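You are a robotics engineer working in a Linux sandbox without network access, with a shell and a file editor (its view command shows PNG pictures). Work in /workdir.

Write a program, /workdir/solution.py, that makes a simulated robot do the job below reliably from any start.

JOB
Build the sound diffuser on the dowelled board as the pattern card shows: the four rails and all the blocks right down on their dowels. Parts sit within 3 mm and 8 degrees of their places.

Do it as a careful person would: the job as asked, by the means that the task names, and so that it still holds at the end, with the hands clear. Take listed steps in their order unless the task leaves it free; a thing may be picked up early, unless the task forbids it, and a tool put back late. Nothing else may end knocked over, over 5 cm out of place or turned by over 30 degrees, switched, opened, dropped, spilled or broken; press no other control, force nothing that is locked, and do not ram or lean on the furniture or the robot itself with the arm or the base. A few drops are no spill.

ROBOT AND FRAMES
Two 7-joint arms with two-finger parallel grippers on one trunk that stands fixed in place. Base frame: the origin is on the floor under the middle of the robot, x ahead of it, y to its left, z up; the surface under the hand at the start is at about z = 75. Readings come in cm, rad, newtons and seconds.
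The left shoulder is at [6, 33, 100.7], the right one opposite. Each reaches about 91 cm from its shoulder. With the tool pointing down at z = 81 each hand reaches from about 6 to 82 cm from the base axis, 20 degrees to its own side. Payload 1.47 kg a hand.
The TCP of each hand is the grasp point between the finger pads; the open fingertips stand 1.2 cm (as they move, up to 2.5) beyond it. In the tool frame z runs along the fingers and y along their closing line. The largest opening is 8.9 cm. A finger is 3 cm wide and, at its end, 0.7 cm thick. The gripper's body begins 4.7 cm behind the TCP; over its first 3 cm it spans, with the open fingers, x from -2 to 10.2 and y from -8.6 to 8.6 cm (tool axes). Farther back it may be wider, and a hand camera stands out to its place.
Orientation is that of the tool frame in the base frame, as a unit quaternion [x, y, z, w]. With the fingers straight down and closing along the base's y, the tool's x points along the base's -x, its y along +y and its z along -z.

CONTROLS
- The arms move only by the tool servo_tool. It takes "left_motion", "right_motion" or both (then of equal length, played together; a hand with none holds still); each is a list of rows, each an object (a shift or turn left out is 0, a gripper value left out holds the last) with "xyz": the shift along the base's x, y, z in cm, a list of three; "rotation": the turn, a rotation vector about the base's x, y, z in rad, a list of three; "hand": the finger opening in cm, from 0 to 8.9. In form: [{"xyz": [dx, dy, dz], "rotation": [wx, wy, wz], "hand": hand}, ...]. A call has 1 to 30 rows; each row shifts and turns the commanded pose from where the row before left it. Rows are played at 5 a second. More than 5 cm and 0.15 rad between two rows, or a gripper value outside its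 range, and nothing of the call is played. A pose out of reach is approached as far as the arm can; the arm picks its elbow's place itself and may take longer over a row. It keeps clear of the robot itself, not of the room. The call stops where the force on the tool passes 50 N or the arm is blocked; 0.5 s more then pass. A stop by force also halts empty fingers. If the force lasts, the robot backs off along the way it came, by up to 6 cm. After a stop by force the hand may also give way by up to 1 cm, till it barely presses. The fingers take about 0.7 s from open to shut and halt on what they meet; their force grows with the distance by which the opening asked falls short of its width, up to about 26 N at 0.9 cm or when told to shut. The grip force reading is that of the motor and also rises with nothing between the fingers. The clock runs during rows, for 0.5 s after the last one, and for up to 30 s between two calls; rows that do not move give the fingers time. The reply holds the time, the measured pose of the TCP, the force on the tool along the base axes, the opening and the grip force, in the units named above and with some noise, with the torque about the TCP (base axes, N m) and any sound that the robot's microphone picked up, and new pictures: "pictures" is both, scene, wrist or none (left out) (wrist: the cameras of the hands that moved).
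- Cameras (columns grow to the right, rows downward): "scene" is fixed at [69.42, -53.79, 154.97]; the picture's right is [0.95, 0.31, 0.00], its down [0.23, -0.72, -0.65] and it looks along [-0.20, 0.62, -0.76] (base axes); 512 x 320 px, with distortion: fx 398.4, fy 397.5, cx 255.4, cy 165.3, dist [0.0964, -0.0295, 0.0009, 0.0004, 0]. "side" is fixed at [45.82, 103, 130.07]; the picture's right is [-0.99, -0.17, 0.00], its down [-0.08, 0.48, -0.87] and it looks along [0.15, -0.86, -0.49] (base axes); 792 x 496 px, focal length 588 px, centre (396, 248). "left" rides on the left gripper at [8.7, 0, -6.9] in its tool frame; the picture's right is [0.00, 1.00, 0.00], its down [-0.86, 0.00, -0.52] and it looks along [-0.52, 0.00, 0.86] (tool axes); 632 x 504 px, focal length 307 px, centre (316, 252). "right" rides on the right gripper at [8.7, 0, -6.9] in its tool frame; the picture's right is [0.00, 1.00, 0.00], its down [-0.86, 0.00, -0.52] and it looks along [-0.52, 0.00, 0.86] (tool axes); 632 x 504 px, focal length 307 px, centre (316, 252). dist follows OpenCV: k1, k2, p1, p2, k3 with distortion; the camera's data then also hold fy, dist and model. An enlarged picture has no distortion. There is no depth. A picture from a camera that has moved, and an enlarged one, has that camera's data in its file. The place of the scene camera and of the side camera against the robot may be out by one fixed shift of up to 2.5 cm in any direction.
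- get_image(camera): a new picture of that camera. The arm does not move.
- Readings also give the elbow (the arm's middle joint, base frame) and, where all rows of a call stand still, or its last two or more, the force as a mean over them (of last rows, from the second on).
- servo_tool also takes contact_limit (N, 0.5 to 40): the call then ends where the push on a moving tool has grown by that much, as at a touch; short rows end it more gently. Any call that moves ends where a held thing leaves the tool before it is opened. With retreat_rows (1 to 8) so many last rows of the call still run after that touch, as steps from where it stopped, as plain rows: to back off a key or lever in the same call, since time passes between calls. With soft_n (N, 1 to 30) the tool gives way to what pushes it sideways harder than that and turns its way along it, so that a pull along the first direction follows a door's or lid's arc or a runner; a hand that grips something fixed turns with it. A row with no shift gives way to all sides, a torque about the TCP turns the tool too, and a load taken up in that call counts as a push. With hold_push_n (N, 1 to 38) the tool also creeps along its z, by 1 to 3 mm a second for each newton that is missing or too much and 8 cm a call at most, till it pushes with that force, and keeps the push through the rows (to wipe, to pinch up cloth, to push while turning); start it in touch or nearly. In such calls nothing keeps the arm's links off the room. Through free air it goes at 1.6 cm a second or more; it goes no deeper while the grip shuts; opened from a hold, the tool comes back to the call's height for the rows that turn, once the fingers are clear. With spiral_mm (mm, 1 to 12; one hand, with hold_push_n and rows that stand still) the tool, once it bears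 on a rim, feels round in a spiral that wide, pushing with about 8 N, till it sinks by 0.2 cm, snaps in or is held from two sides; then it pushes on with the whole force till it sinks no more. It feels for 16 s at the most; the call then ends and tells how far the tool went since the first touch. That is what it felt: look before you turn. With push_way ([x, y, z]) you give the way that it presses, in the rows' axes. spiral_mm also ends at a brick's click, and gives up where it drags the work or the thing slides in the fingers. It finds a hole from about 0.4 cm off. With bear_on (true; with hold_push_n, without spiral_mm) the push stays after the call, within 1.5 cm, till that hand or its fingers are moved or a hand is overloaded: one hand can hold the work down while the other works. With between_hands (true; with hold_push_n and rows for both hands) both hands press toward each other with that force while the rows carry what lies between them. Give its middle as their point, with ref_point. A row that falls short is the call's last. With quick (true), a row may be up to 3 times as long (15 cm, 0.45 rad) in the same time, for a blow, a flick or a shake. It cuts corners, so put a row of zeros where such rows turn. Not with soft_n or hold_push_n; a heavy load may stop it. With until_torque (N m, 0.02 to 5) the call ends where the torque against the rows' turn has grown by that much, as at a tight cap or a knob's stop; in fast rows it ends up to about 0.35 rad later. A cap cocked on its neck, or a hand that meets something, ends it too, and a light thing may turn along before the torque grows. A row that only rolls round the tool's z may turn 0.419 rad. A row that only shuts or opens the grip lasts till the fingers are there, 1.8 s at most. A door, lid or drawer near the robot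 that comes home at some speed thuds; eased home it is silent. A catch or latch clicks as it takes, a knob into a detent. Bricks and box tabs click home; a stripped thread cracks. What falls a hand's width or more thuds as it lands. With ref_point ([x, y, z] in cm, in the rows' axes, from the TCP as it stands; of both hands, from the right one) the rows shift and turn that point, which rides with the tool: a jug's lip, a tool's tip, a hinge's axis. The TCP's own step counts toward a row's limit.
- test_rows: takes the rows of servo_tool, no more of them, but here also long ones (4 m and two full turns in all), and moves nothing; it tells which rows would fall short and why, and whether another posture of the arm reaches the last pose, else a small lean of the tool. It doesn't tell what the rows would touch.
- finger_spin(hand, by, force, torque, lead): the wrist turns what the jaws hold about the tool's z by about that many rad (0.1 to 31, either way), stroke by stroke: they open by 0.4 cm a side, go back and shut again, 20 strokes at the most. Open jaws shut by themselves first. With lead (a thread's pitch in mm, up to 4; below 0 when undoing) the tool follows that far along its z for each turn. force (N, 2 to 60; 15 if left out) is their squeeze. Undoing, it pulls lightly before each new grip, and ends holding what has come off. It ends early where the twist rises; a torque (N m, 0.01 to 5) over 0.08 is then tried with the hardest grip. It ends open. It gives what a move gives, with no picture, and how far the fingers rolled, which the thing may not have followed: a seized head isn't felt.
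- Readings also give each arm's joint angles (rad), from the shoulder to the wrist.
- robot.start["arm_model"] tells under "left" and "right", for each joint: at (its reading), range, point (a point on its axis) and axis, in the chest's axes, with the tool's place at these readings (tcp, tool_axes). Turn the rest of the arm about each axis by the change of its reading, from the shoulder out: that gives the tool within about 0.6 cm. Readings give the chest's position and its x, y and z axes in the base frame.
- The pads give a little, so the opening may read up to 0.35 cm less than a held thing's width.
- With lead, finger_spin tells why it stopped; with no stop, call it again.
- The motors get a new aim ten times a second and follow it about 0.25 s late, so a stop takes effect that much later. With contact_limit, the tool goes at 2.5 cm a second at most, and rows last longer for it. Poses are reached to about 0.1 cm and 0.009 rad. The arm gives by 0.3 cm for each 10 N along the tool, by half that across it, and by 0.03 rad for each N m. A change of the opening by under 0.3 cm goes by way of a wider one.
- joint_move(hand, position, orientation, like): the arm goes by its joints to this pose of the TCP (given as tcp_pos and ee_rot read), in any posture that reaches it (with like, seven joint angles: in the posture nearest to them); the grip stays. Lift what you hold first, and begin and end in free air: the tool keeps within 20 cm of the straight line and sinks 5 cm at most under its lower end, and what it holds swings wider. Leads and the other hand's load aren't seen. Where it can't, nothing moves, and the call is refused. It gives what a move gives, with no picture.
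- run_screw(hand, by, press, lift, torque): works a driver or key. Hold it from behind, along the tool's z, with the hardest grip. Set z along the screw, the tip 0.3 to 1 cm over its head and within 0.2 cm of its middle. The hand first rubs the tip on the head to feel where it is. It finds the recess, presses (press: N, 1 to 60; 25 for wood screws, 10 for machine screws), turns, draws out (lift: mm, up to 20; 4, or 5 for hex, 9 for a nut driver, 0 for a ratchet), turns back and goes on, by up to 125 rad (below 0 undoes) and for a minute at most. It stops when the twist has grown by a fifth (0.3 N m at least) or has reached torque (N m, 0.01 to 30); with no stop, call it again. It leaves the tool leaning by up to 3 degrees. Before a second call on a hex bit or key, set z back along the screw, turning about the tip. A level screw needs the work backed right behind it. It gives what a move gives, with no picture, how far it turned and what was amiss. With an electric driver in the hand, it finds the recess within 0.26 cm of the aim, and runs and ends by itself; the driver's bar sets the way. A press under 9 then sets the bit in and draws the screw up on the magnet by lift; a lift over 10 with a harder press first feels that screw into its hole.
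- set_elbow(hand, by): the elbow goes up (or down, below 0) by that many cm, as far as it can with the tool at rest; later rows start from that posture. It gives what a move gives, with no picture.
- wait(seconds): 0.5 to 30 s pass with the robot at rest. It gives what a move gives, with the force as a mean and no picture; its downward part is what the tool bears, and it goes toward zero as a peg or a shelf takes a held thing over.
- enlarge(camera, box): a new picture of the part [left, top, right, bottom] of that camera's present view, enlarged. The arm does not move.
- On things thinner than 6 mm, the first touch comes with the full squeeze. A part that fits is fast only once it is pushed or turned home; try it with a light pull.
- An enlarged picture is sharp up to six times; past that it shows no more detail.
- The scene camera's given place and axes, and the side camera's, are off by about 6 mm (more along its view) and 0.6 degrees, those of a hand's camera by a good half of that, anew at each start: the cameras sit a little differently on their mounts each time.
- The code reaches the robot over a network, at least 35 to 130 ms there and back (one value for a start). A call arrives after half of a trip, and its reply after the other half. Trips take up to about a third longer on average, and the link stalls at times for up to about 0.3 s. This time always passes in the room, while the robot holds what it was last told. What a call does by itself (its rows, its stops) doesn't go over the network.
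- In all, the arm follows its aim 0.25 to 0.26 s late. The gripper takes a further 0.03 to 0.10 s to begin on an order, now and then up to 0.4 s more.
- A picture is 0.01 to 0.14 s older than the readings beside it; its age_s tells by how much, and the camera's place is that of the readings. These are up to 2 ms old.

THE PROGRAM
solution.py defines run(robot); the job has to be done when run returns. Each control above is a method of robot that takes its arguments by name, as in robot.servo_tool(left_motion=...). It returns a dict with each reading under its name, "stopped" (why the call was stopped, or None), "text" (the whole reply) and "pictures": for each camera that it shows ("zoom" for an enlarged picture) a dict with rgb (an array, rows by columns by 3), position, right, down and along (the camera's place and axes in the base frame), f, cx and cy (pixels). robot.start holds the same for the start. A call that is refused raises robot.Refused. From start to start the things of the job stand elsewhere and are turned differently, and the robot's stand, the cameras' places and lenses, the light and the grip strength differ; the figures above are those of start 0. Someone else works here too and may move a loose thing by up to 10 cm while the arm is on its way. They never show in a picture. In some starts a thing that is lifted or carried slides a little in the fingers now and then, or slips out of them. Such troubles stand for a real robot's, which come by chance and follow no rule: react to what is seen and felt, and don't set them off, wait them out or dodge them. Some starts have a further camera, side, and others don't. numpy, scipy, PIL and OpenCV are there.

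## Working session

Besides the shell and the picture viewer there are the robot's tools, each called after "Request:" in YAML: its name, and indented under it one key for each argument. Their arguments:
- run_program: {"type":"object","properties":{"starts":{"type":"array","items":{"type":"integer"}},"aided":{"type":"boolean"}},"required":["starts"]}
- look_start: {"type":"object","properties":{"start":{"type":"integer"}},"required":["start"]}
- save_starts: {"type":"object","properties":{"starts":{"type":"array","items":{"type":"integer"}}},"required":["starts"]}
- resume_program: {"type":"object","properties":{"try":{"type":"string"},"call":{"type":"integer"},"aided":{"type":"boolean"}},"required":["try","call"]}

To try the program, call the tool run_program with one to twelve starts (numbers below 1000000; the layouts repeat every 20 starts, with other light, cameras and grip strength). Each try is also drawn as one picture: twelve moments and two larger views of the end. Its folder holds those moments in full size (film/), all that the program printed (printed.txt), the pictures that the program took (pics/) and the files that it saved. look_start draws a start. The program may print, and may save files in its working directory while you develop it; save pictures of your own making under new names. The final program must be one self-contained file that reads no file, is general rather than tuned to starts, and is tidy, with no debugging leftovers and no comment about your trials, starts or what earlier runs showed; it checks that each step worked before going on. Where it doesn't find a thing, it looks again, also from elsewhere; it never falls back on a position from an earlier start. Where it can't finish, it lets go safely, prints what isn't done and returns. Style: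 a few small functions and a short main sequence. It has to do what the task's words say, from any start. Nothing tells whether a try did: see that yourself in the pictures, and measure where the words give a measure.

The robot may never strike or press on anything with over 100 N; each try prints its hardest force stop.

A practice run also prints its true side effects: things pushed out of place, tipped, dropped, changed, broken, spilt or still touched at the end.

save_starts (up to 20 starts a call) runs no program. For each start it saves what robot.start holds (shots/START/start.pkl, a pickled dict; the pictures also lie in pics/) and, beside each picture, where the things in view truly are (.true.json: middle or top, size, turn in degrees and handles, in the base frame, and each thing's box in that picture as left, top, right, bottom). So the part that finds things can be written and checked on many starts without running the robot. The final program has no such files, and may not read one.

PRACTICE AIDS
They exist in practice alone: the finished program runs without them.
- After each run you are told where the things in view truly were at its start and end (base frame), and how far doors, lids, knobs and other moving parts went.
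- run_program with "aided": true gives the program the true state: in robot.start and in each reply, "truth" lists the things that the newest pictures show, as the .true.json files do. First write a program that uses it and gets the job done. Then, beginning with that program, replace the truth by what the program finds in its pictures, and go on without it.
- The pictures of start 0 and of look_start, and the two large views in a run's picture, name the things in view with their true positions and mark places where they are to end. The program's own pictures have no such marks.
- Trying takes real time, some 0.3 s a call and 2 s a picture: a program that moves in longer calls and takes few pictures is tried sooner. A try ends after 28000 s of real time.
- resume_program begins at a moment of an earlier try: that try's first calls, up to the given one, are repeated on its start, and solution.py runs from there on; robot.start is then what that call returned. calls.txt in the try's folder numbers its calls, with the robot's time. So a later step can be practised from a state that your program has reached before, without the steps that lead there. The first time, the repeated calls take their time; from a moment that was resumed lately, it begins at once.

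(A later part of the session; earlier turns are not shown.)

View /workdir/pics/m_scene.png

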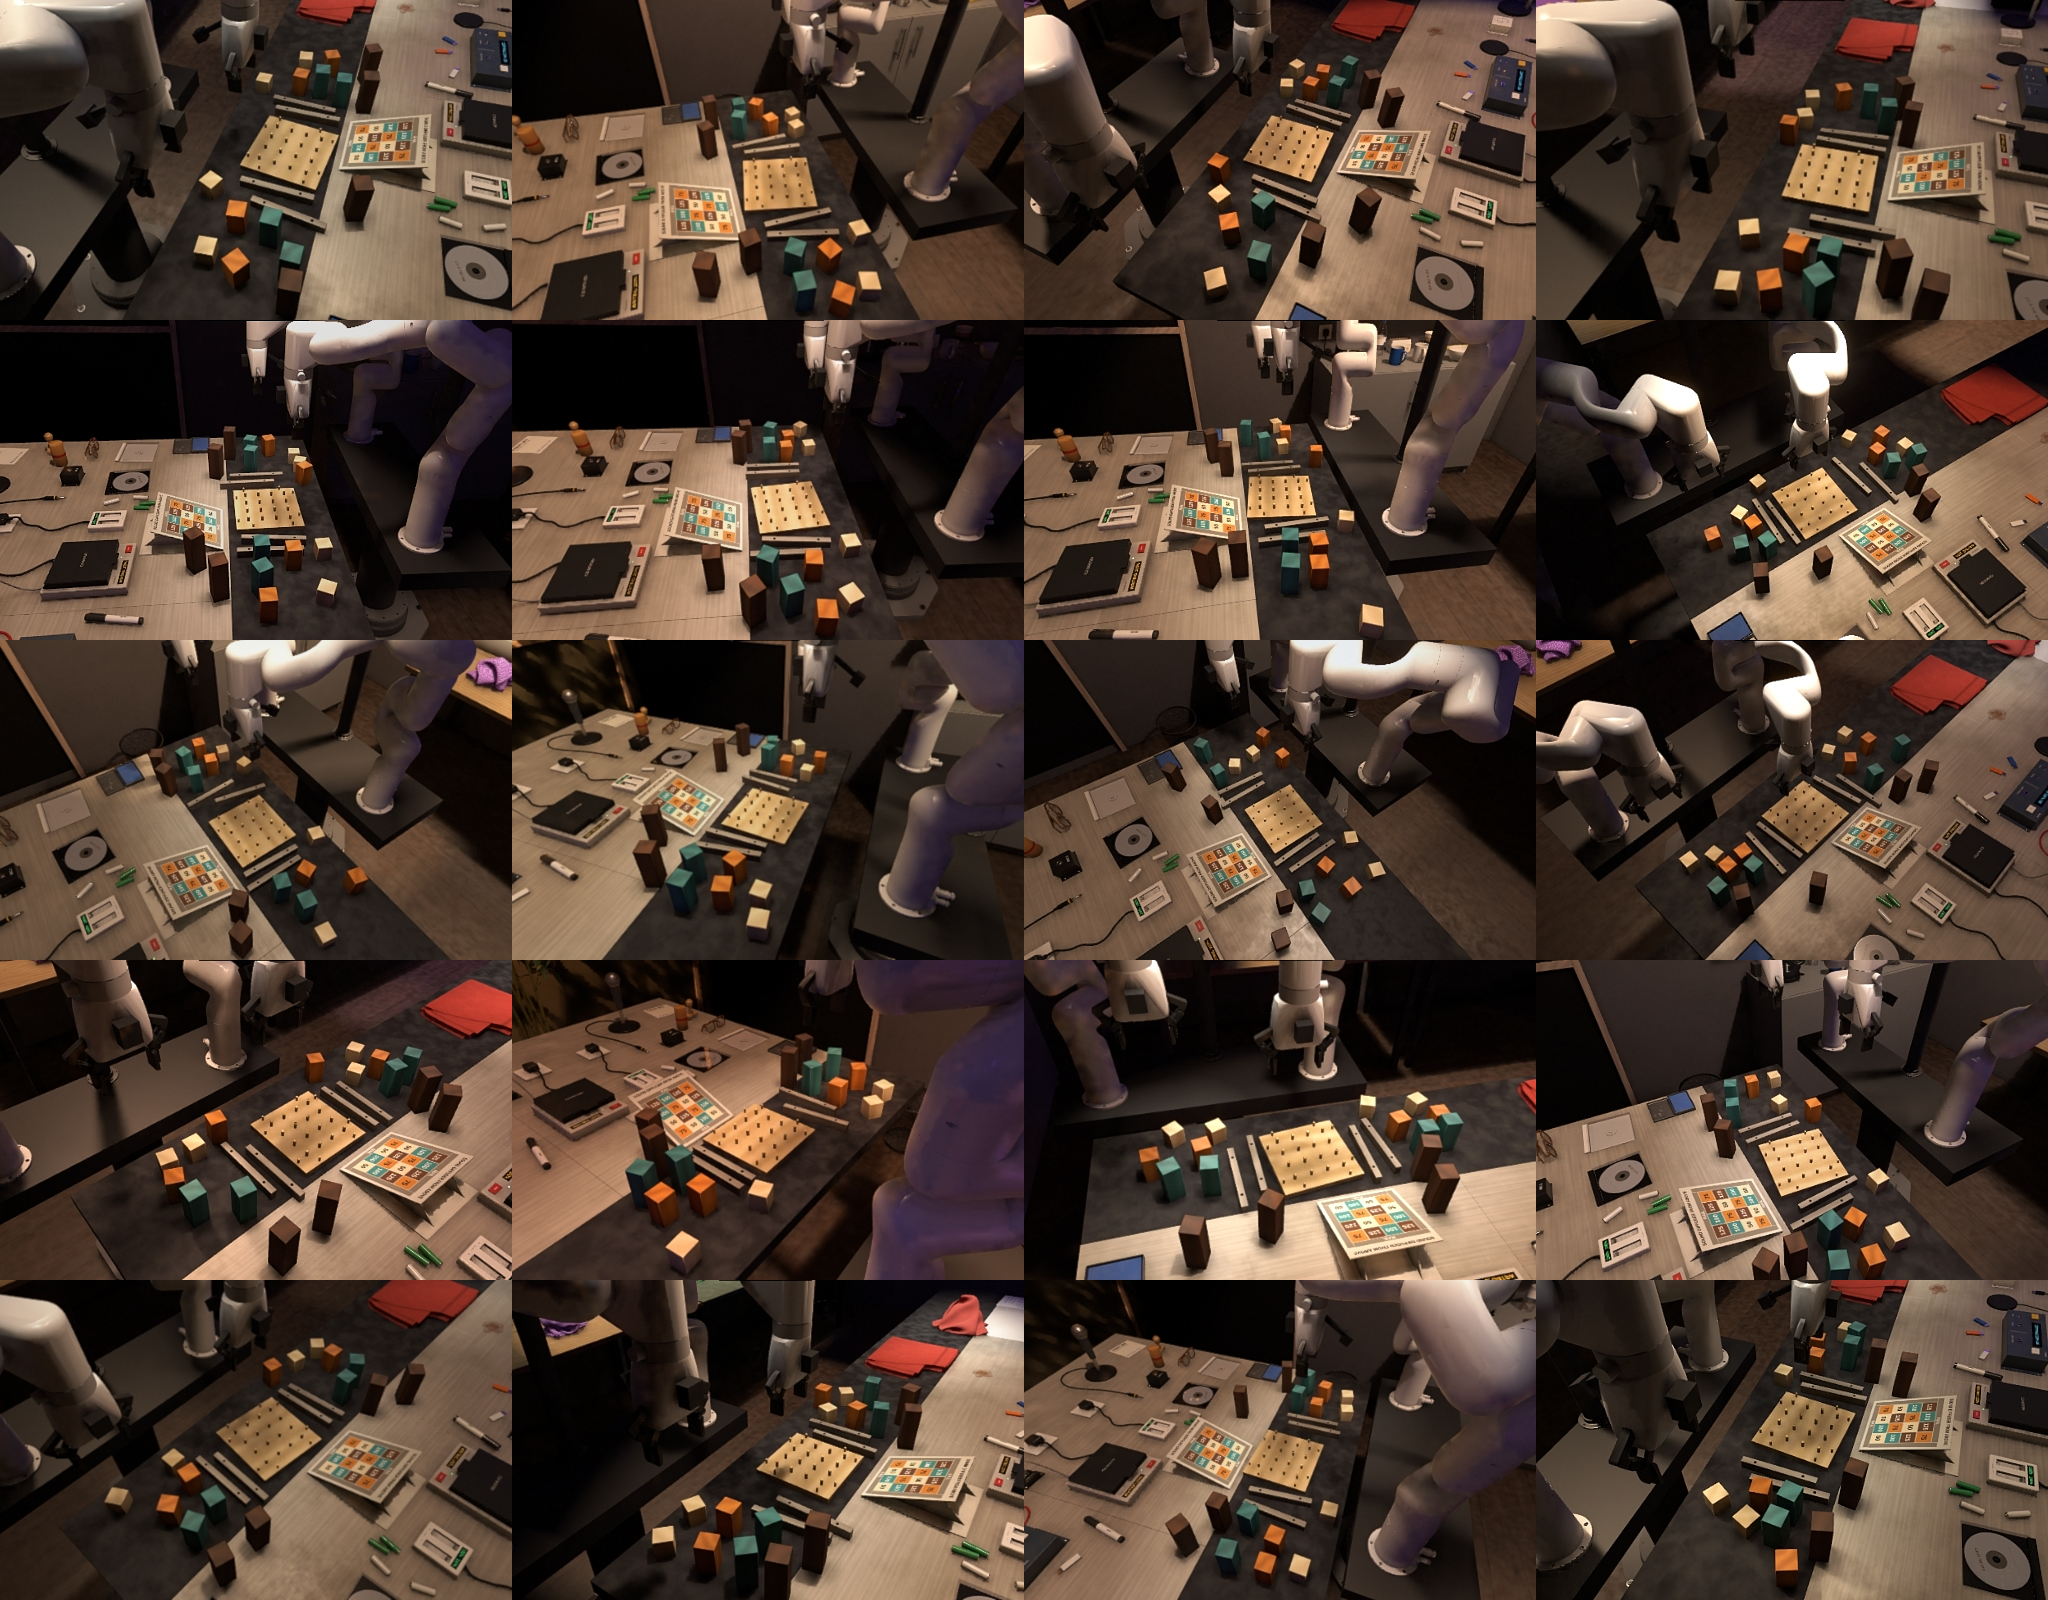

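View /workdir/pics/m_left0.png

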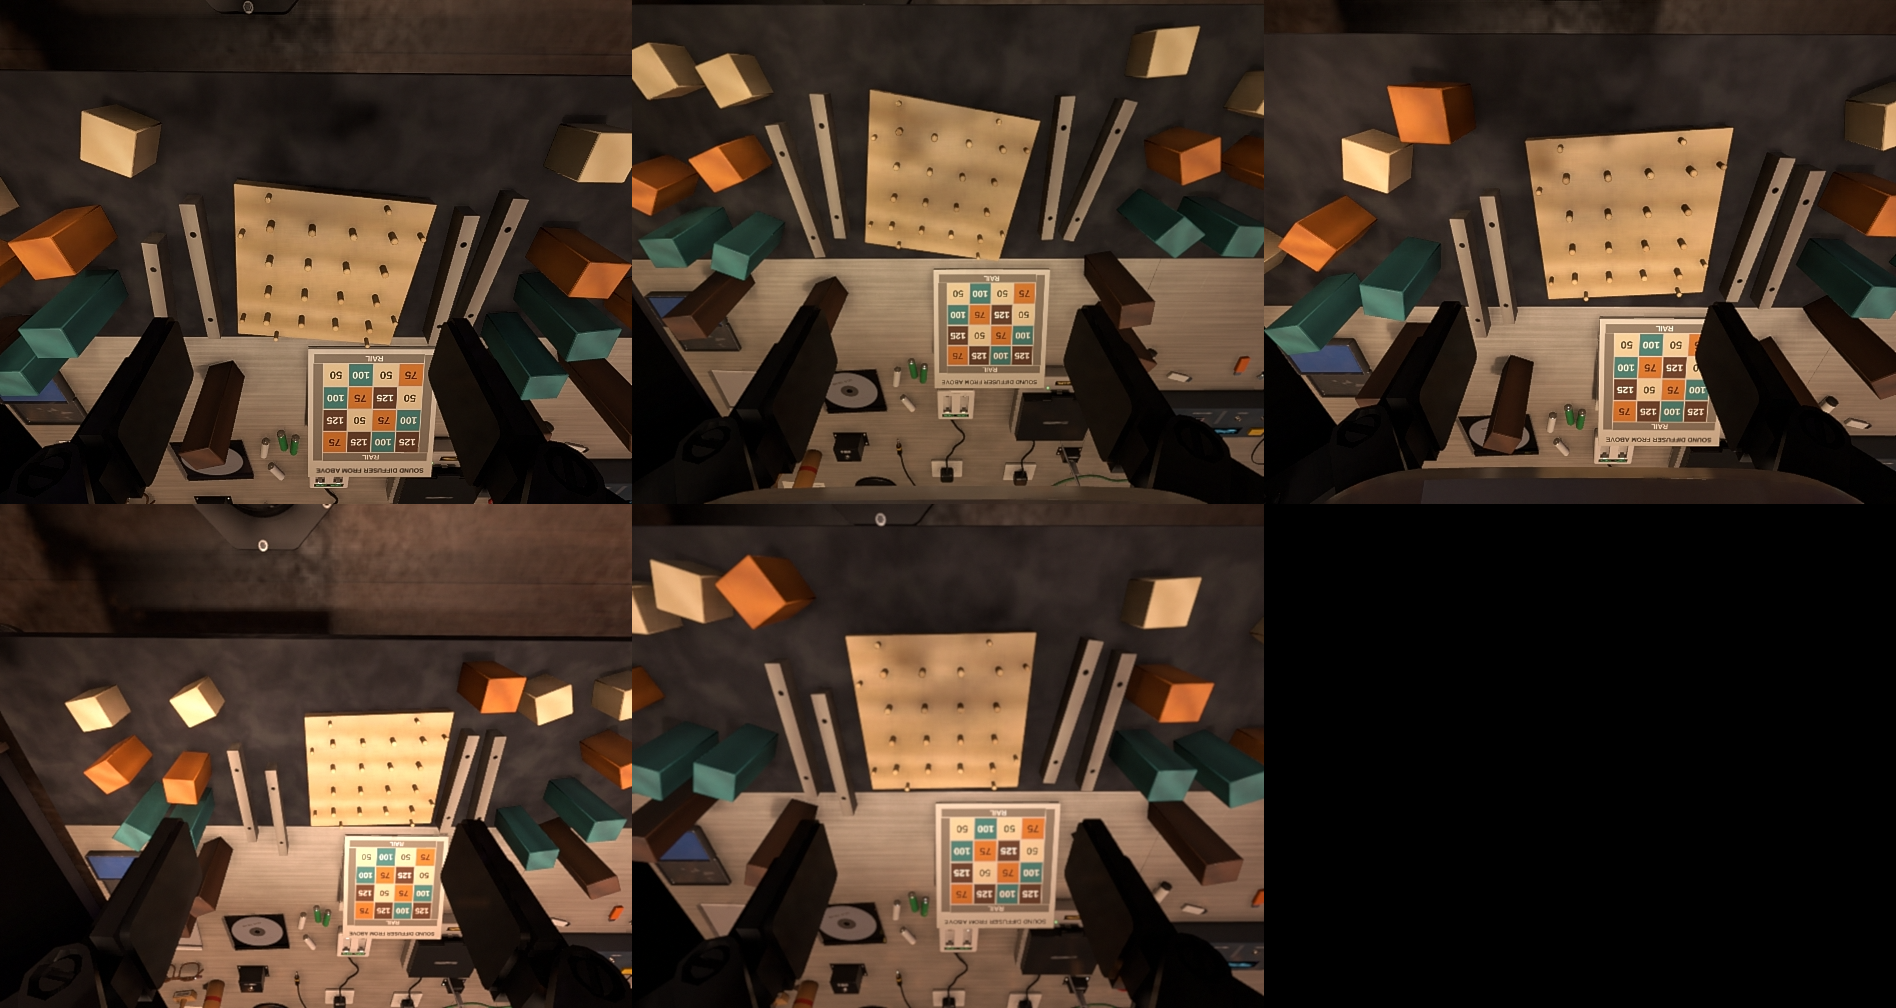

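View /workdir/pics/m_left2.png

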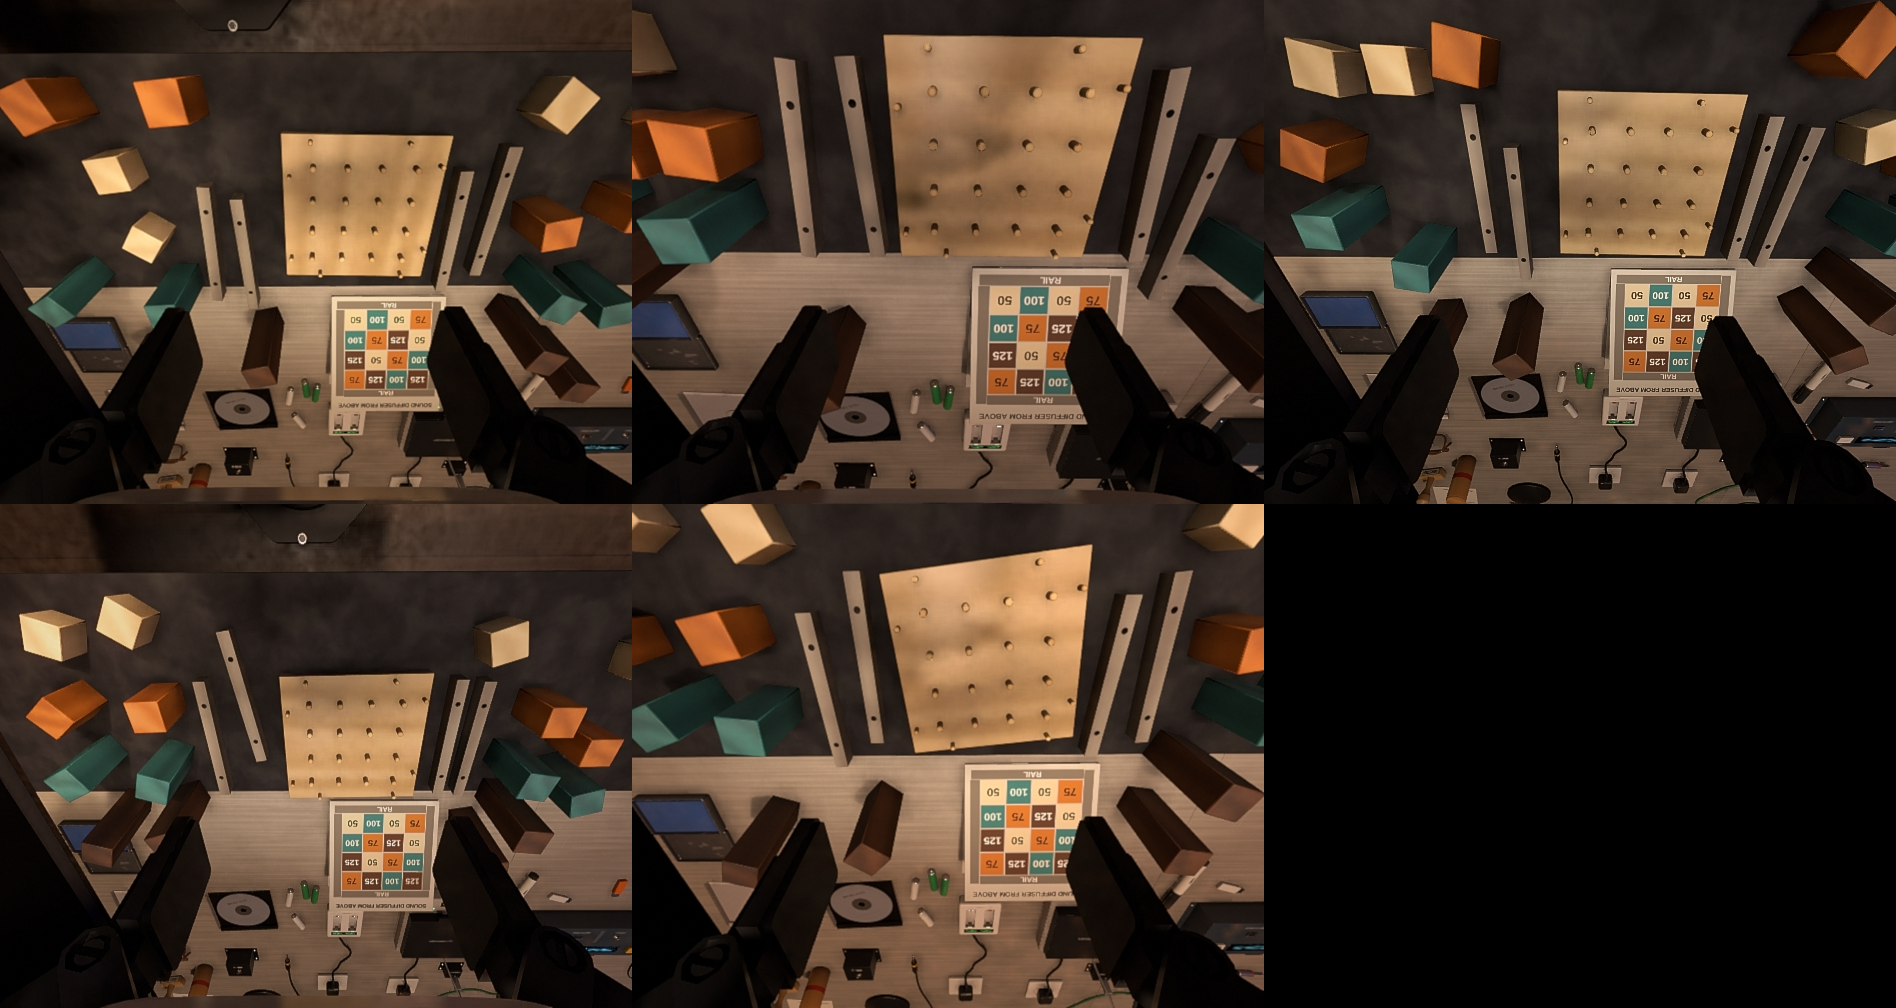

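```bash
cd /workdir; sed -n 1,42p dump.txt | cut -c1-150; awk '/^---/{s=$2} /block/{c[s]++} /rail/{r[s]++} END{for(i=0;i<20;i++)printf "%d:%d,%d ",i,c[i],r[i]}' dump.txt; echo; awk '{print $1,$2,$3}' dump.txt | grep -v -- --- | sed 's/\[.*//' | sort | uniq -c; python3 -c "import matplotlib; print(matplotlib.__version__)"; pip list 2>/dev/null
```

```text
--- 0 [43.21, 16.62, 99.54] [41.88, -19.72, 107.16] [0.0, 1.0, 0.0, 0.0] ['scene', 'right', 'left', 'side'] [ 69.42 -53.79 154.97] 306.9 (504, 632, 3)
    dowelled board [55.8, 18.0, 76.7] [20.6, 20.6, 3.5] -96.0 0 [75.0, 78.5]
    edge rail [55.0, 36.6, 76.3] [18.8, 1.6, 2.6] -3.0 0 [75.0, 77.6]
    edge rail [55.7, 4.0, 76.3] [18.8, 1.6, 2.6] -1.0 0 [75.0, 77.6]
    edge rail [56.8, 32.8, 76.3] [18.8, 1.6, 2.6] 0.0 0 [75.0, 77.6]
    edge rail [60.1, -2.0, 76.3] [18.8, 1.6, 2.6] -7.0 0 [75.0, 77.6]
    long diffuser block [57.9, -9.1, 80.0] [4.1, 4.1, 10.0] -89.0 0 [75.0, 85.0]
    long diffuser block [58.1, 44.5, 80.0] [4.1, 4.1, 10.0] -81.0 0 [75.0, 85.0]
    long diffuser block [64.7, 42.2, 80.0] [4.1, 4.1, 10.0] -85.0 0 [75.0, 85.0]
    middle diffuser block [49.8, -8.0, 78.8] [4.1, 4.1, 7.5] -81.0 0 [75.0, 82.5]
    middle diffuser block [52.0, 44.2, 78.8] [4.1, 4.1, 7.5] -93.0 0 [75.0, 82.5]
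    middle diffuser block [53.7, -19.8, 78.8] [4.1, 4.1, 7.5] -124.0 0 [75.0, 82.5]
    middle diffuser block [58.9, 56.3, 78.8] [4.1, 4.1, 7.5] -64.0 0 [75.0, 82.5]
    short diffuser block [40.3, -0.3, 77.5] [4.1, 4.1, 5.0] -112.0 0 [75.0, 80.0]
    short diffuser block [41.0, 41.9, 77.5] [4.1, 4.1, 5.0] -90.0 0 [75.0, 80.0]
    short diffuser block [45.9, -17.2, 77.5] [4.1, 4.1, 5.0] -83.0 0 [75.0, 80.0]
    short diffuser block [50.7, 56.8, 77.5] [4.1, 4.1, 5.0] -81.0 0 [75.0, 80.0]
--- 1 [44.43, 23.41, 109.95] [37.46, -11.4, 106.6] [0.0, 1.0, 0.0, 0.0] ['scene', 'right', 'left', 'side'] [ 70.98  94.74 152.76] 306.9 (504, 632, 3) 
    dowelled board [49.9, 22.8, 76.7] [20.6, 20.6, 3.5] -100.0 0 [75.0, 78.5]
    edge rail [47.9, 8.0, 76.3] [18.8, 1.6, 2.6] -2.0 0 [75.0, 77.6]
    edge rail [48.1, 37.6, 76.3] [18.8, 1.6, 2.6] 2.0 0 [75.0, 77.6]
    edge rail [48.4, 42.8, 76.3] [18.8, 1.6, 2.6] -11.0 0 [75.0, 77.6]
    edge rail [51.1, 3.1, 76.3] [18.8, 1.6, 2.6] 6.0 0 [75.0, 77.6]
    long diffuser block [53.4, 51.0, 80.0] [4.1, 4.1, 10.0] -125.0 0 [75.0, 85.0]
    long diffuser block [53.9, 59.2, 80.0] [4.1, 4.1, 10.0] -93.0 0 [75.0, 85.0]
    long diffuser block [56.7, -3.8, 80.0] [4.1, 4.1, 10.0] -117.0 0 [75.0, 85.0]
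    middle diffuser block [45.0, 51.7, 78.8] [4.1, 4.1, 7.5] -66.0 0 [75.0, 82.5]
    middle diffuser block [45.8, -2.9, 78.8] [4.1, 4.1, 7.5] -69.0 0 [75.0, 82.5]
    middle diffuser block [46.3, 62.4, 78.8] [4.1, 4.1, 7.5] 53.0 0 [75.0, 82.5]
    middle diffuser block [48.6, -13.5, 78.8] [4.1, 4.1, 7.5] 144.0 0 [75.0, 82.5]
    short diffuser block [34.6, 46.2, 77.5] [4.1, 4.1, 5.0] -86.0 0 [75.0, 80.0]
    short diffuser block [36.3, -7.9, 77.5] [4.1, 4.1, 5.0] -73.0 0 [75.0, 80.0]
    short diffuser block [37.2, -0.3, 77.5] [4.1, 4.1, 5.0] -74.0 0 [75.0, 80.0]
    short diffuser block [38.7, 60.1, 77.5] [4.1, 4.1, 5.0] -104.0 0 [75.0, 80.0]
--- 2 [46.18, 3.36, 101.38] [42.64, -38.65, 102.2] [0.0, 1.0, 0.0, 0.001] ['scene', 'right', 'left', 'side'] [ 82.94 -58.68 153.47] 306.9 (504, 632, 3
    dowelled board [53.6, 8.5, 76.7] [20.6, 20.6, 3.5] -86.0 0 [75.0, 78.5]
    edge rail [54.8, 23.6, 76.3] [18.8, 1.6, 2.6] -2.0 0 [75.0, 77.6]
    edge rail [56.1, 27.7, 76.3] [18.8, 1.6, 2.6] 1.0 0 [75.0, 77.6]
    edge rail [58.9, -6.9, 76.3] [18.8, 1.6, 2.6] 0.0 0 [75.0, 77.6]
    edge rail [61.6, -10.9, 76.3] [18.8, 1.6, 2.6] -1.0 0 [75.0, 77.6]
    long diffuser block [58.0, 33.7, 80.0] [4.1, 4.1, 10.0] -93.0 0 [75.0, 85.0]
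    long diffuser block [58.0, 46.0, 80.0] [4.1, 4.1, 10.0] -103.0 0 [75.0, 85.0]
0:11,4 1:11,4 2:11,4 3:11,4 4:11,4 5:11,4 6:11,4 7:11,4 8:11,4 9:11,4 10:11,4 11:11,4 12:11,4 13:11,4 14:11,4 15:11,4 16:11,4 17:11,4 18:11,4 19:11,4 
     20 dowelled board 
     80 edge rail 
     60 long diffuser block
     80 middle diffuser block
     80 short diffuser blockTraceback (most recent call last):
  File "<string>", line 1, in <module>
    import matplotlib; print(matplotlib.__version__)
    ^^^^^^^^^^^^^^^^^
ModuleNotFoundError: No module named 'matplotlib'
```

```bash
cd /workdir; cat > solution.py <<'E'
import numpy as np, pickle
from scipy.spatial.transform import Rotation as Rot
DOWN=Rot.from_quat([0,1,0,0])
LOG=[]
class R:
    def __init__(s,robot):
        s.r=robot; s.last=robot.start
        s.cmd={h:(np.array(robot.start[h+'_tcp_pos']),Rot.from_quat(robot.start[h+'_ee_rot'])) for h in('left','right')}
    def move(s,h,p,rot=None,hand=None,step=3.0,still=2,**kw):
        p0,r0=s.cmd[h]; p=np.array(p,float); rot=r0 if rot is None else rot
        w=(rot*r0.inv()).as_rotvec()
        n=int(max(1,np.ceil(np.linalg.norm(p-p0)/step),np.ceil(np.linalg.norm(w)/0.13)))
        rows=[{'xyz':list((p-p0)/n),'rotation':list(w/n)} for i in range(n)]+[{'xyz':[0,0,0]} for i in range(still)]
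        if hand is not None: rows[0]['hand']=hand
        while rows:
            s.last=s.r.servo_tool(**{h+'_motion':rows[:30]},**kw); rows=rows[30:]
        s.cmd[h]=(p,rot)
        L=s.last
        print(h,'to',np.round(p,2),'got',L[h+'_tcp_pos'],'rot err',np.round((Rot.from_quat(L[h+'_ee_rot'])*rot.inv()).as_rotvec(),4),L['stopped'],L[h+'_force'],L[h+'_opening'],L[h+'_grip_force'],L['time'])
    def pic(s,cam,box=None,tag=''):
        r=s.r.get_image(camera=cam) if box is None else s.r.enlarge(camera=cam,box=box)
        p=list(r['pictures'].values())[0]
        LOG.append((tag,cam,box,p,{k:v for k,v in s.last.items() if k!='pictures'}))
        print('pic',tag,p['rgb'].shape,{k:v for k,v in p.items() if k!='rgb'}, [k for k in r])
        return p
def yawrot(d): return Rot.from_euler('z',d,degrees=True)*DOWN
def run(robot):
    b=R(robot)
    print(robot.start.get('truth'))
    b.move('left',[52,18,95],DOWN)
    print(b.last['text'])
    b.pic('left',tag='b0')
    b.pic('left',[158,0,474,252],tag='b0z')
    b.pic('left',[300,250,460,420],tag='card')
    b.move('left',[42,18,84],DOWN)
    b.pic('left',tag='b1')
    b.pic('left',[250,230,380,330],tag='b1z')
    b.move('left',[40.3,-0.3,92],yawrot(-22),hand=6.5)
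    b.pic('left',tag='pre')
    b.move('left',[40.3,-0.3,80.0])
    b.pic('left',tag='down')
    b.move('left',[40.3,-0.3,80.0],hand=0,still=5)
    b.pic('left',tag='grip')
    b.move('left',[40.3,-0.3,100])
    b.pic('left',tag='lift')
    b.move('right',[42,-25,100],DOWN)
    b.move('left',[45,0,108],Rot.from_euler('x',-100,degrees=True)*DOWN)
    b.pic('scene',tag='under')
    p=b.pic('scene',[130,0,290,100],tag='underz')
    b.pic('right',tag='underr')
    pickle.dump(LOG,open('log.pkl','wb'))
E
```

```text
(no output)
```

Request:
run_program:
  starts: [0]
  aided: true

```text
start 0: the program ran to its end; ended at 19 s after 20 calls; force stops 0; side effects: diffuser cream is still touched; picture: runs/002_start0/film.png
truly, at the start (base frame, cm): dowelled board middle [55.8, 18.0, 76.7], turned -96.0 degrees; edge rail middle [55.0, 36.6, 76.3], turned -3.0 degrees; edge rail middle [56.8, 32.8, 76.3], turned 0.0 degrees; edge rail middle [55.7, 4.0, 76.3], turned -1.0 degrees; edge rail middle [60.1, -2.0, 76.3], turned -7.0 degrees; short diffuser block middle [50.7, 56.8, 77.5], turned -81.0 degrees; short diffuser block middle [41.0, 41.9, 77.5], turned -90.0 degrees; short diffuser block middle [40.3, -0.3, 77.5], turned -112.0 degrees; short diffuser block middle [45.9, -17.2, 77.5], turned -83.0 degrees; middle diffuser block middle [58.9, 56.3, 78.8], turned -64.0 degrees; middle diffuser block middle [52.0, 44.2, 78.8], turned -93.0 degrees; middle diffuser block middle [49.8, -8.0, 78.8], turned -81.0 degrees; middle diffuser block middle [53.7, -19.8, 78.8], turned -124.0 degrees; long diffuser block middle [64.7, 42.2, 80.0], turned -85.0 degrees; long diffuser block middle [58.1, 44.5, 80.0], turned -81.0 degrees; long diffuser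 block middle [57.9, -9.1, 80.0], turned -89.0 degrees
truly, at the end (base frame, cm): dowelled board middle [55.8, 18.0, 76.7], turned -96.0 degrees; edge rail middle [55.0, 36.6, 76.3], turned -3.0 degrees; edge rail middle [56.8, 32.8, 76.3], turned 0.0 degrees; edge rail middle [55.7, 4.0, 76.3], turned -1.0 degrees; edge rail middle [60.1, -2.0, 76.3], turned -7.0 degrees; short diffuser block middle [50.7, 56.8, 77.5], turned -81.0 degrees; short diffuser block middle [41.0, 41.9, 77.5], turned -90.0 degrees; short diffuser block middle [44.9, -2.4, 108.3], turned 90.0 degrees; short diffuser block middle [45.9, -17.2, 77.5], turned -83.0 degrees; middle diffuser block middle [58.9, 56.3, 78.8], turned -64.0 degrees; middle diffuser block middle [52.0, 44.2, 78.8], turned -93.0 degrees; middle diffuser block middle [49.8, -8.0, 78.8], turned -81.0 degrees; middle diffuser block middle [53.7, -19.8, 78.8], turned -124.0 degrees; long diffuser block middle [64.7, 42.2, 80.0], turned -85.0 degrees; long diffuser block middle [58.1, 44.5, 80.0], turned -81.0 degrees; long diffuser block middle [57.9, -9.1, 80.0], turned -89.0 degrees
[ 0.      0.     -0.0002] None [0.4, 0.7, 0.3] 6.47 0.0 8.7
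pic down (504, 632, 3) {'position': array([32.26,  2.93, 87.  ]), 'right': array([0.3742, 0.9273, 0.0013]), 'down': array([ 0.7928, -0.3207,  0.5182]), 'along': array([ 0.481 , -0.1929, -0.8552]), 'f': 306.9, 'cx': 316.0, 'cy': 252.0, 'age_s': 0.043} ['stopped', 'text', 'taken', 'truth', 'pictures']
left to [40.3 -0.3 80. ] got [40.34, -0.31, 79.99] rot err [ 0.      0.     -0.0002] None [0.3, 0.5, 0.7] 4.12 26.1 11.0
pic grip (504, 632, 3) {'position': array([32.25,  2.94, 86.98]), 'right': array([0.3742, 0.9274, 0.0016]), 'down': array([ 0.7928, -0.3208,  0.5182]), 'along': array([ 0.4811, -0.1926, -0.8552]), 'f': 306.9, 'cx': 316.0, 'cy': 252.0, 'age_s': 0.042} ['stopped', 'text', 'taken', 'truth', 'pictures']
left to [ 40.3  -0.3 100. ] got [40.34, -0.24, 100.01] rot err [ 0.      0.     -0.0002] None [0.4, 0.7, -0.8] 4.12 25.6 13.5
pic lift (504, 632, 3) {'position': array([ 32.26,   2.98, 107.  ]), 'right': array([0.3745, 0.9273, 0.0017]), 'down': array([ 0.7925, -0.3212,  0.5184]), 'along': array([ 0.4812, -0.1928, -0.8552]), 'f': 306.9, 'cx': 316.0, 'cy': 252.0, 'age_s': 0.027} ['stopped', 'text', 'taken', 'truth', 'pictures']
right to [ 42. -25. 100.] got [41.95, -24.97, 99.91] rot err [0. 0. 0.] None [0.1, 1.1, 1.0] 8.9 0.0 15.2
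left to [ 45.   0. 108.] got [44.94, 0.02, 107.89] rot err [0.0004 0.0018 0.0041] None [0.2, -0.3, -0.6] 4.12 25.9 19.1
pic under (320, 512, 3) {'position': array([ 69.42, -53.79, 154.97]), 'right': array([0.9516, 0.3075, 0.    ]), 'down': array([ 0.2328, -0.7204, -0.6533]), 'along': array([-0.2009,  0.6217, -0.7571]), 'f': 398.4, 'cx': 255.4, 'cy': 165.3, 'fy': 397.5, 'dist': array([ 0.0964, -0.0295,  0.0009,  0.0004,  0.    ]), 'model': 'radial', 'age_s': 0.027} ['stopped', 'text', 'taken', 'truth', 'pictures']
pic underz (320, 512, 3) {'position': array([ 69.42, -53.79, 154.97]), 'right': array([0.9516, 0.3075, 0.    ]), 'down': array([ 0.2328, -0.7204, -0.6533]), 'along': array([-0.2009,  0.6217, -0.7571]), 'f': 1286.3, 'cx': 400.5, 'cy': 527.7, 'age_s': 0.016} ['stopped', 'text', '3.23 times; it has an f, cx and cy of its own', 'truth', 'pictures']
pic underr (504, 632, 3) {'position': array([ 33.28, -24.97, 106.88]), 'right': array([-1.e-04,  1.e+00, -1.e-04]), 'down': array([8.548e-01, 1.000e-04, 5.189e-01]), 'along': array([ 0.5189, -0.    , -0.8548]), 'f': 306.9, 'cx': 316.0, 'cy': 252.0, 'age_s': 0.044} ['stopped', 'text', 'taken', 'truth', 'pictures']
```

```bash
cd /workdir; ls -R runs | head -60; cat runs/002_start0/calls.txt | cut -c1-200; grep -v '^pic' runs/002_start0/printed.txt | cut -c1-300
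```

```text
runs:
002_start0

runs/002_start0:
calls.txt
film
film.png
log.pkl
pics
printed.txt
solution.py

runs/002_start0/film:
00_0s.png
01_0s.png
02_7s.png
03_7s.png
04_14s.png
05_14s.png
06_19s.png
07_19s.png
08_19s.png
09_19s.png
10_19s.png
11_19s.png

runs/002_start0/pics:
000_left.json
000_left.png
000_right.json
000_right.png
000_scene.json
000_scene.png
000_side.json
000_side.png
002_left.json
002_left.png
003_zoom.json
003_zoom.png
004_zoom.json
004_zoom.png
006_left.json
006_left.png
007_zoom.json
007_zoom.png
010_left.json
010_left.png
012_left.json
012_left.png
014_left.json
014_left.png
017_left.json
017_left.png
021_scene.json
021_scene.png
022_zoom.json
022_zoom.png
023_right.json
023_right.png
1 1.8 s servo_tool
2 1.9 s get_image
3 2.0 s enlarge
4 2.1 s enlarge
5 4.2 s servo_tool
6 4.3 s get_image
7 4.4 s enlarge
8 6.8 s servo_tool
9 6.9 s get_image
10 8.7 s servo_tool
11 8.8 s get_image
12 11.0 s servo_tool
13 11.1 s get_image
14 13.5 s servo_tool
15 13.6 s get_image
16 15.2 s servo_tool
17 19.1 s servo_tool
18 19.2 s get_image
19 19.3 s enlarge
20 19.4 s get_image
[{'name': 'dowelled board', 'centre': [55.8, 18.0, 76.7], 'size': [20.6, 20.6, 3.5], 'yaw': -96.0, 'tilt': 0, 'foot_top_z': [75.0, 78.5]}, {'name': 'edge rail', 'centre': [55.0, 36.6, 76.3], 'size': [18.8, 1.6, 2.6], 'yaw': -3.0, 'tilt': 0, 'foot_top_z': [75.0, 77.6]}, {'name': 'edge rail', 'centre'
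left to [52. 18. 95.] got [51.96, 17.99, 94.9] rot err [0. 0. 0.] None [0.0, 0.0, 0.6] 8.86 0.1 1.8
time: 1.8
left_tcp_pos: [51.96, 17.99, 94.9]
left_ee_rot: [0.0, 1.0, 0.0, 0.0]
left_force: [0.0, 0.0, 0.6]
left_mean force: [0.8, 0.11, -0.12]
left_wrist_torque: [-0.02, -0.02, -0.01]
left_opening: 8.86
left_grip_force: 0.1
left_joint angles: [0.627, 0.066, -0.318, 2.019, 0.024, 1.059, -2.845]
left_elbow: [12.45, 30.51, 129.7]
right_tcp_pos: [41.88, -19.72, 107.16]
right_ee_rot: [0.0, 1.0, 0.0, 0.0]
right_force: [0.0, 0.0, -0.3]
right_mean force: [-0.14, 0.07, 0.09]
right_wrist_torque: [-0.02, 0.02, 0.02]
right_opening: 8.9
right_grip_force: 0.0
right_joint angles: [1.412, -0.532, -0.812, 2.054, -0.38, 1.478, -2.429]
right_elbow: [7.81, -44.97, 127.73]
left joints allow a turn about the tool's z of: [0.175, -5.934]
chest position: [-0.0, 0.01, 100.69]
chest axes: [[1.0, 0.0, 0.0], [0.0, 1.0, 0.0], [0.0, 0.0, 1.0]]
left to [42. 18. 84.] got [41.94, 17.92, 83.99] rot err [0. 0. 0.] None [0.5, 0.2, 0.3] 8.86 0.0 4.2
left to [40.3 -0.3 92. ] got [40.32, -0.36, 91.96] rot err [ 0.      0.     -0.0026] None [-0.6, 0.2, 0.0] 6.47 0.1 6.8
left to [40.3 -0.3 80. ] got [40.35, -0.33, 80.02] rot err [ 0.      0.     -0.0002] None [0.4, 0.7, 0.3] 6.47 0.0 8.7
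left to [40.3 -0.3 80. ] got [40.34, -0.31, 79.99] rot err [ 0.      0.     -0.0002] None [0.3, 0.5, 0.7] 4.12 26.1 11.0
left to [ 40.3  -0.3 100. ] got [40.34, -0.24, 100.01] rot err [ 0.      0.     -0.0002] None [0.4, 0.7, -0.8] 4.12 25.6 13.5
right to [ 42. -25. 100.] got [41.95, -24.97, 99.91] rot err [0. 0. 0.] None [0.1, 1.1, 1.0] 8.9 0.0 15.2
left to [ 45.   0. 108.] got [44.94, 0.02, 107.89] rot err [0.0004 0.0018 0.0041] None [0.2, -0.3, -0.6] 4.12 25.9 19.1
```

View /workdir/runs/002_start0/film.png

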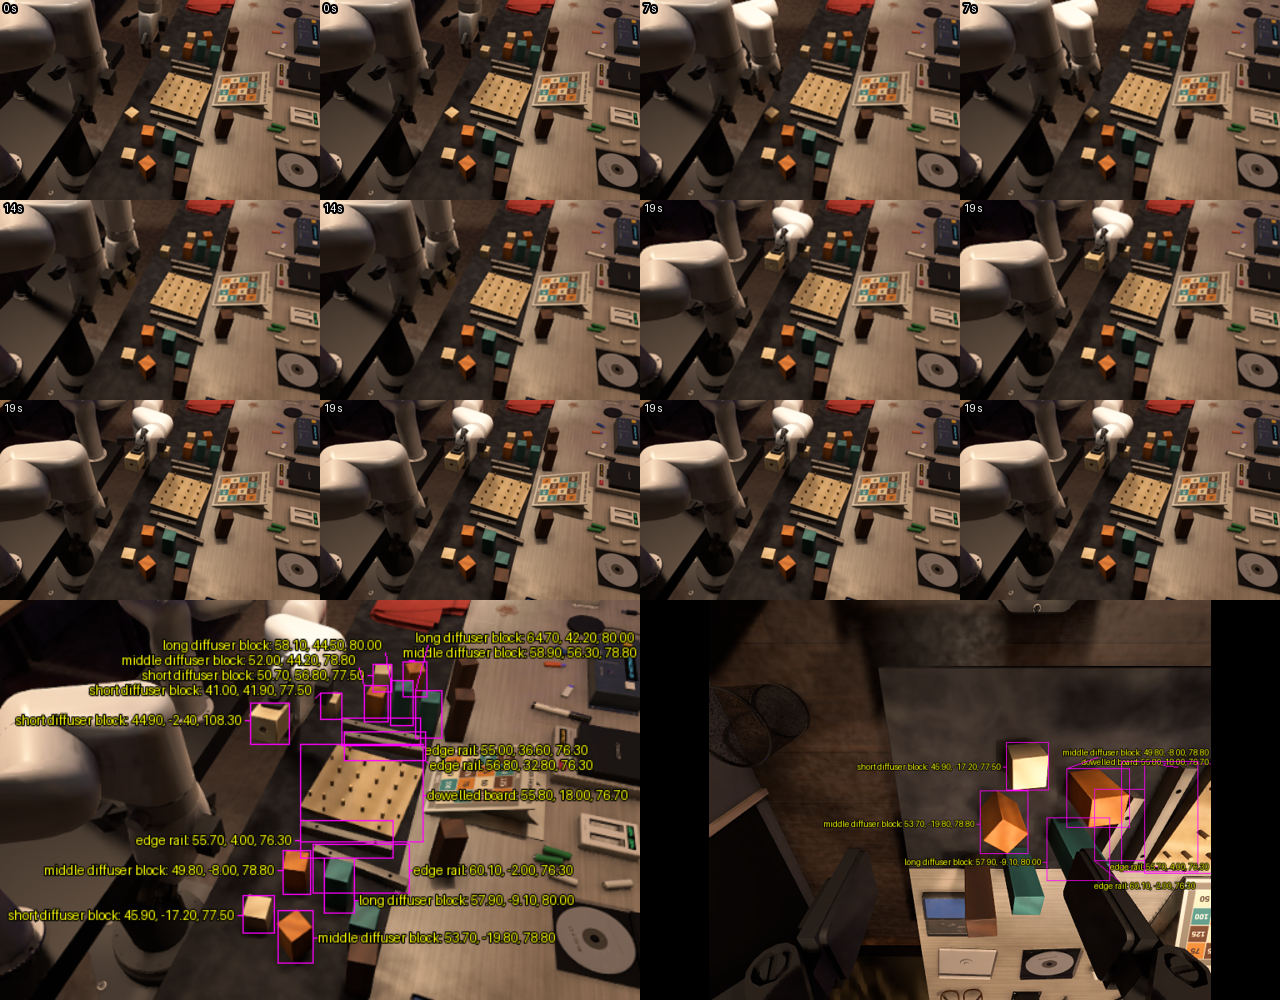

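```bash
cd /workdir; cat > mont.py <<'E'
import sys
from PIL import Image
def mont(files,out,cols=3,size=None):
    ims=[Image.open(f).convert('RGB') for f in files]
    w,h=size or (max(i.width for i in ims),max(i.height for i in ims))
    M=Image.new('RGB',(w*min(cols,len(ims)),h*((len(ims)+cols-1)//cols)))
    for k,i in enumerate(ims):
        if size: i.thumbnail(size)
        M.paste(i,(w*(k%cols),h*(k//cols)))
    M.save(out)
if __name__=='__main__':
    mont(sys.argv[3:],sys.argv[1],int(sys.argv[2]))
E
P=runs/002_start0/pics; python3 mont.py pics/a.png 3 $P/002_left.png $P/003_zoom.png $P/004_zoom.png $P/006_left.png $P/007_zoom.png $P/010_left.png $P/012_left.png $P/017_left.png $P/022_zoom.png; cat $P/003_zoom.json $P/004_zoom.json $P/007_zoom.json
```

```text
{"position": [43.23, 17.97, 101.89], "right": [-0.0006, 1.0, 0.0004], "down": [0.855, 0.0003, 0.5186], "along": [0.5186, 0.0007, -0.855], "f": 613.8, "cx": 316.0, "cy": 504.0, "age_s": 0.029}{"position": [43.23, 17.97, 101.89], "right": [-0.0006, 1.0, 0.0004], "down": [0.855, 0.0004, 0.5186], "along": [0.5186, 0.0007, -0.855], "f": 909.9, "cx": 126.3, "cy": 5.9, "age_s": 0.029}{"position": [33.2, 17.92, 90.99], "right": [-0.0006, 1.0, 0.0001], "down": [0.8551, 0.0004, 0.5185], "along": [0.5185, 0.0004, -0.8551], "f": 1492.0, "cx": 320.9, "cy": 115.9, "age_s": 0.018}
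```

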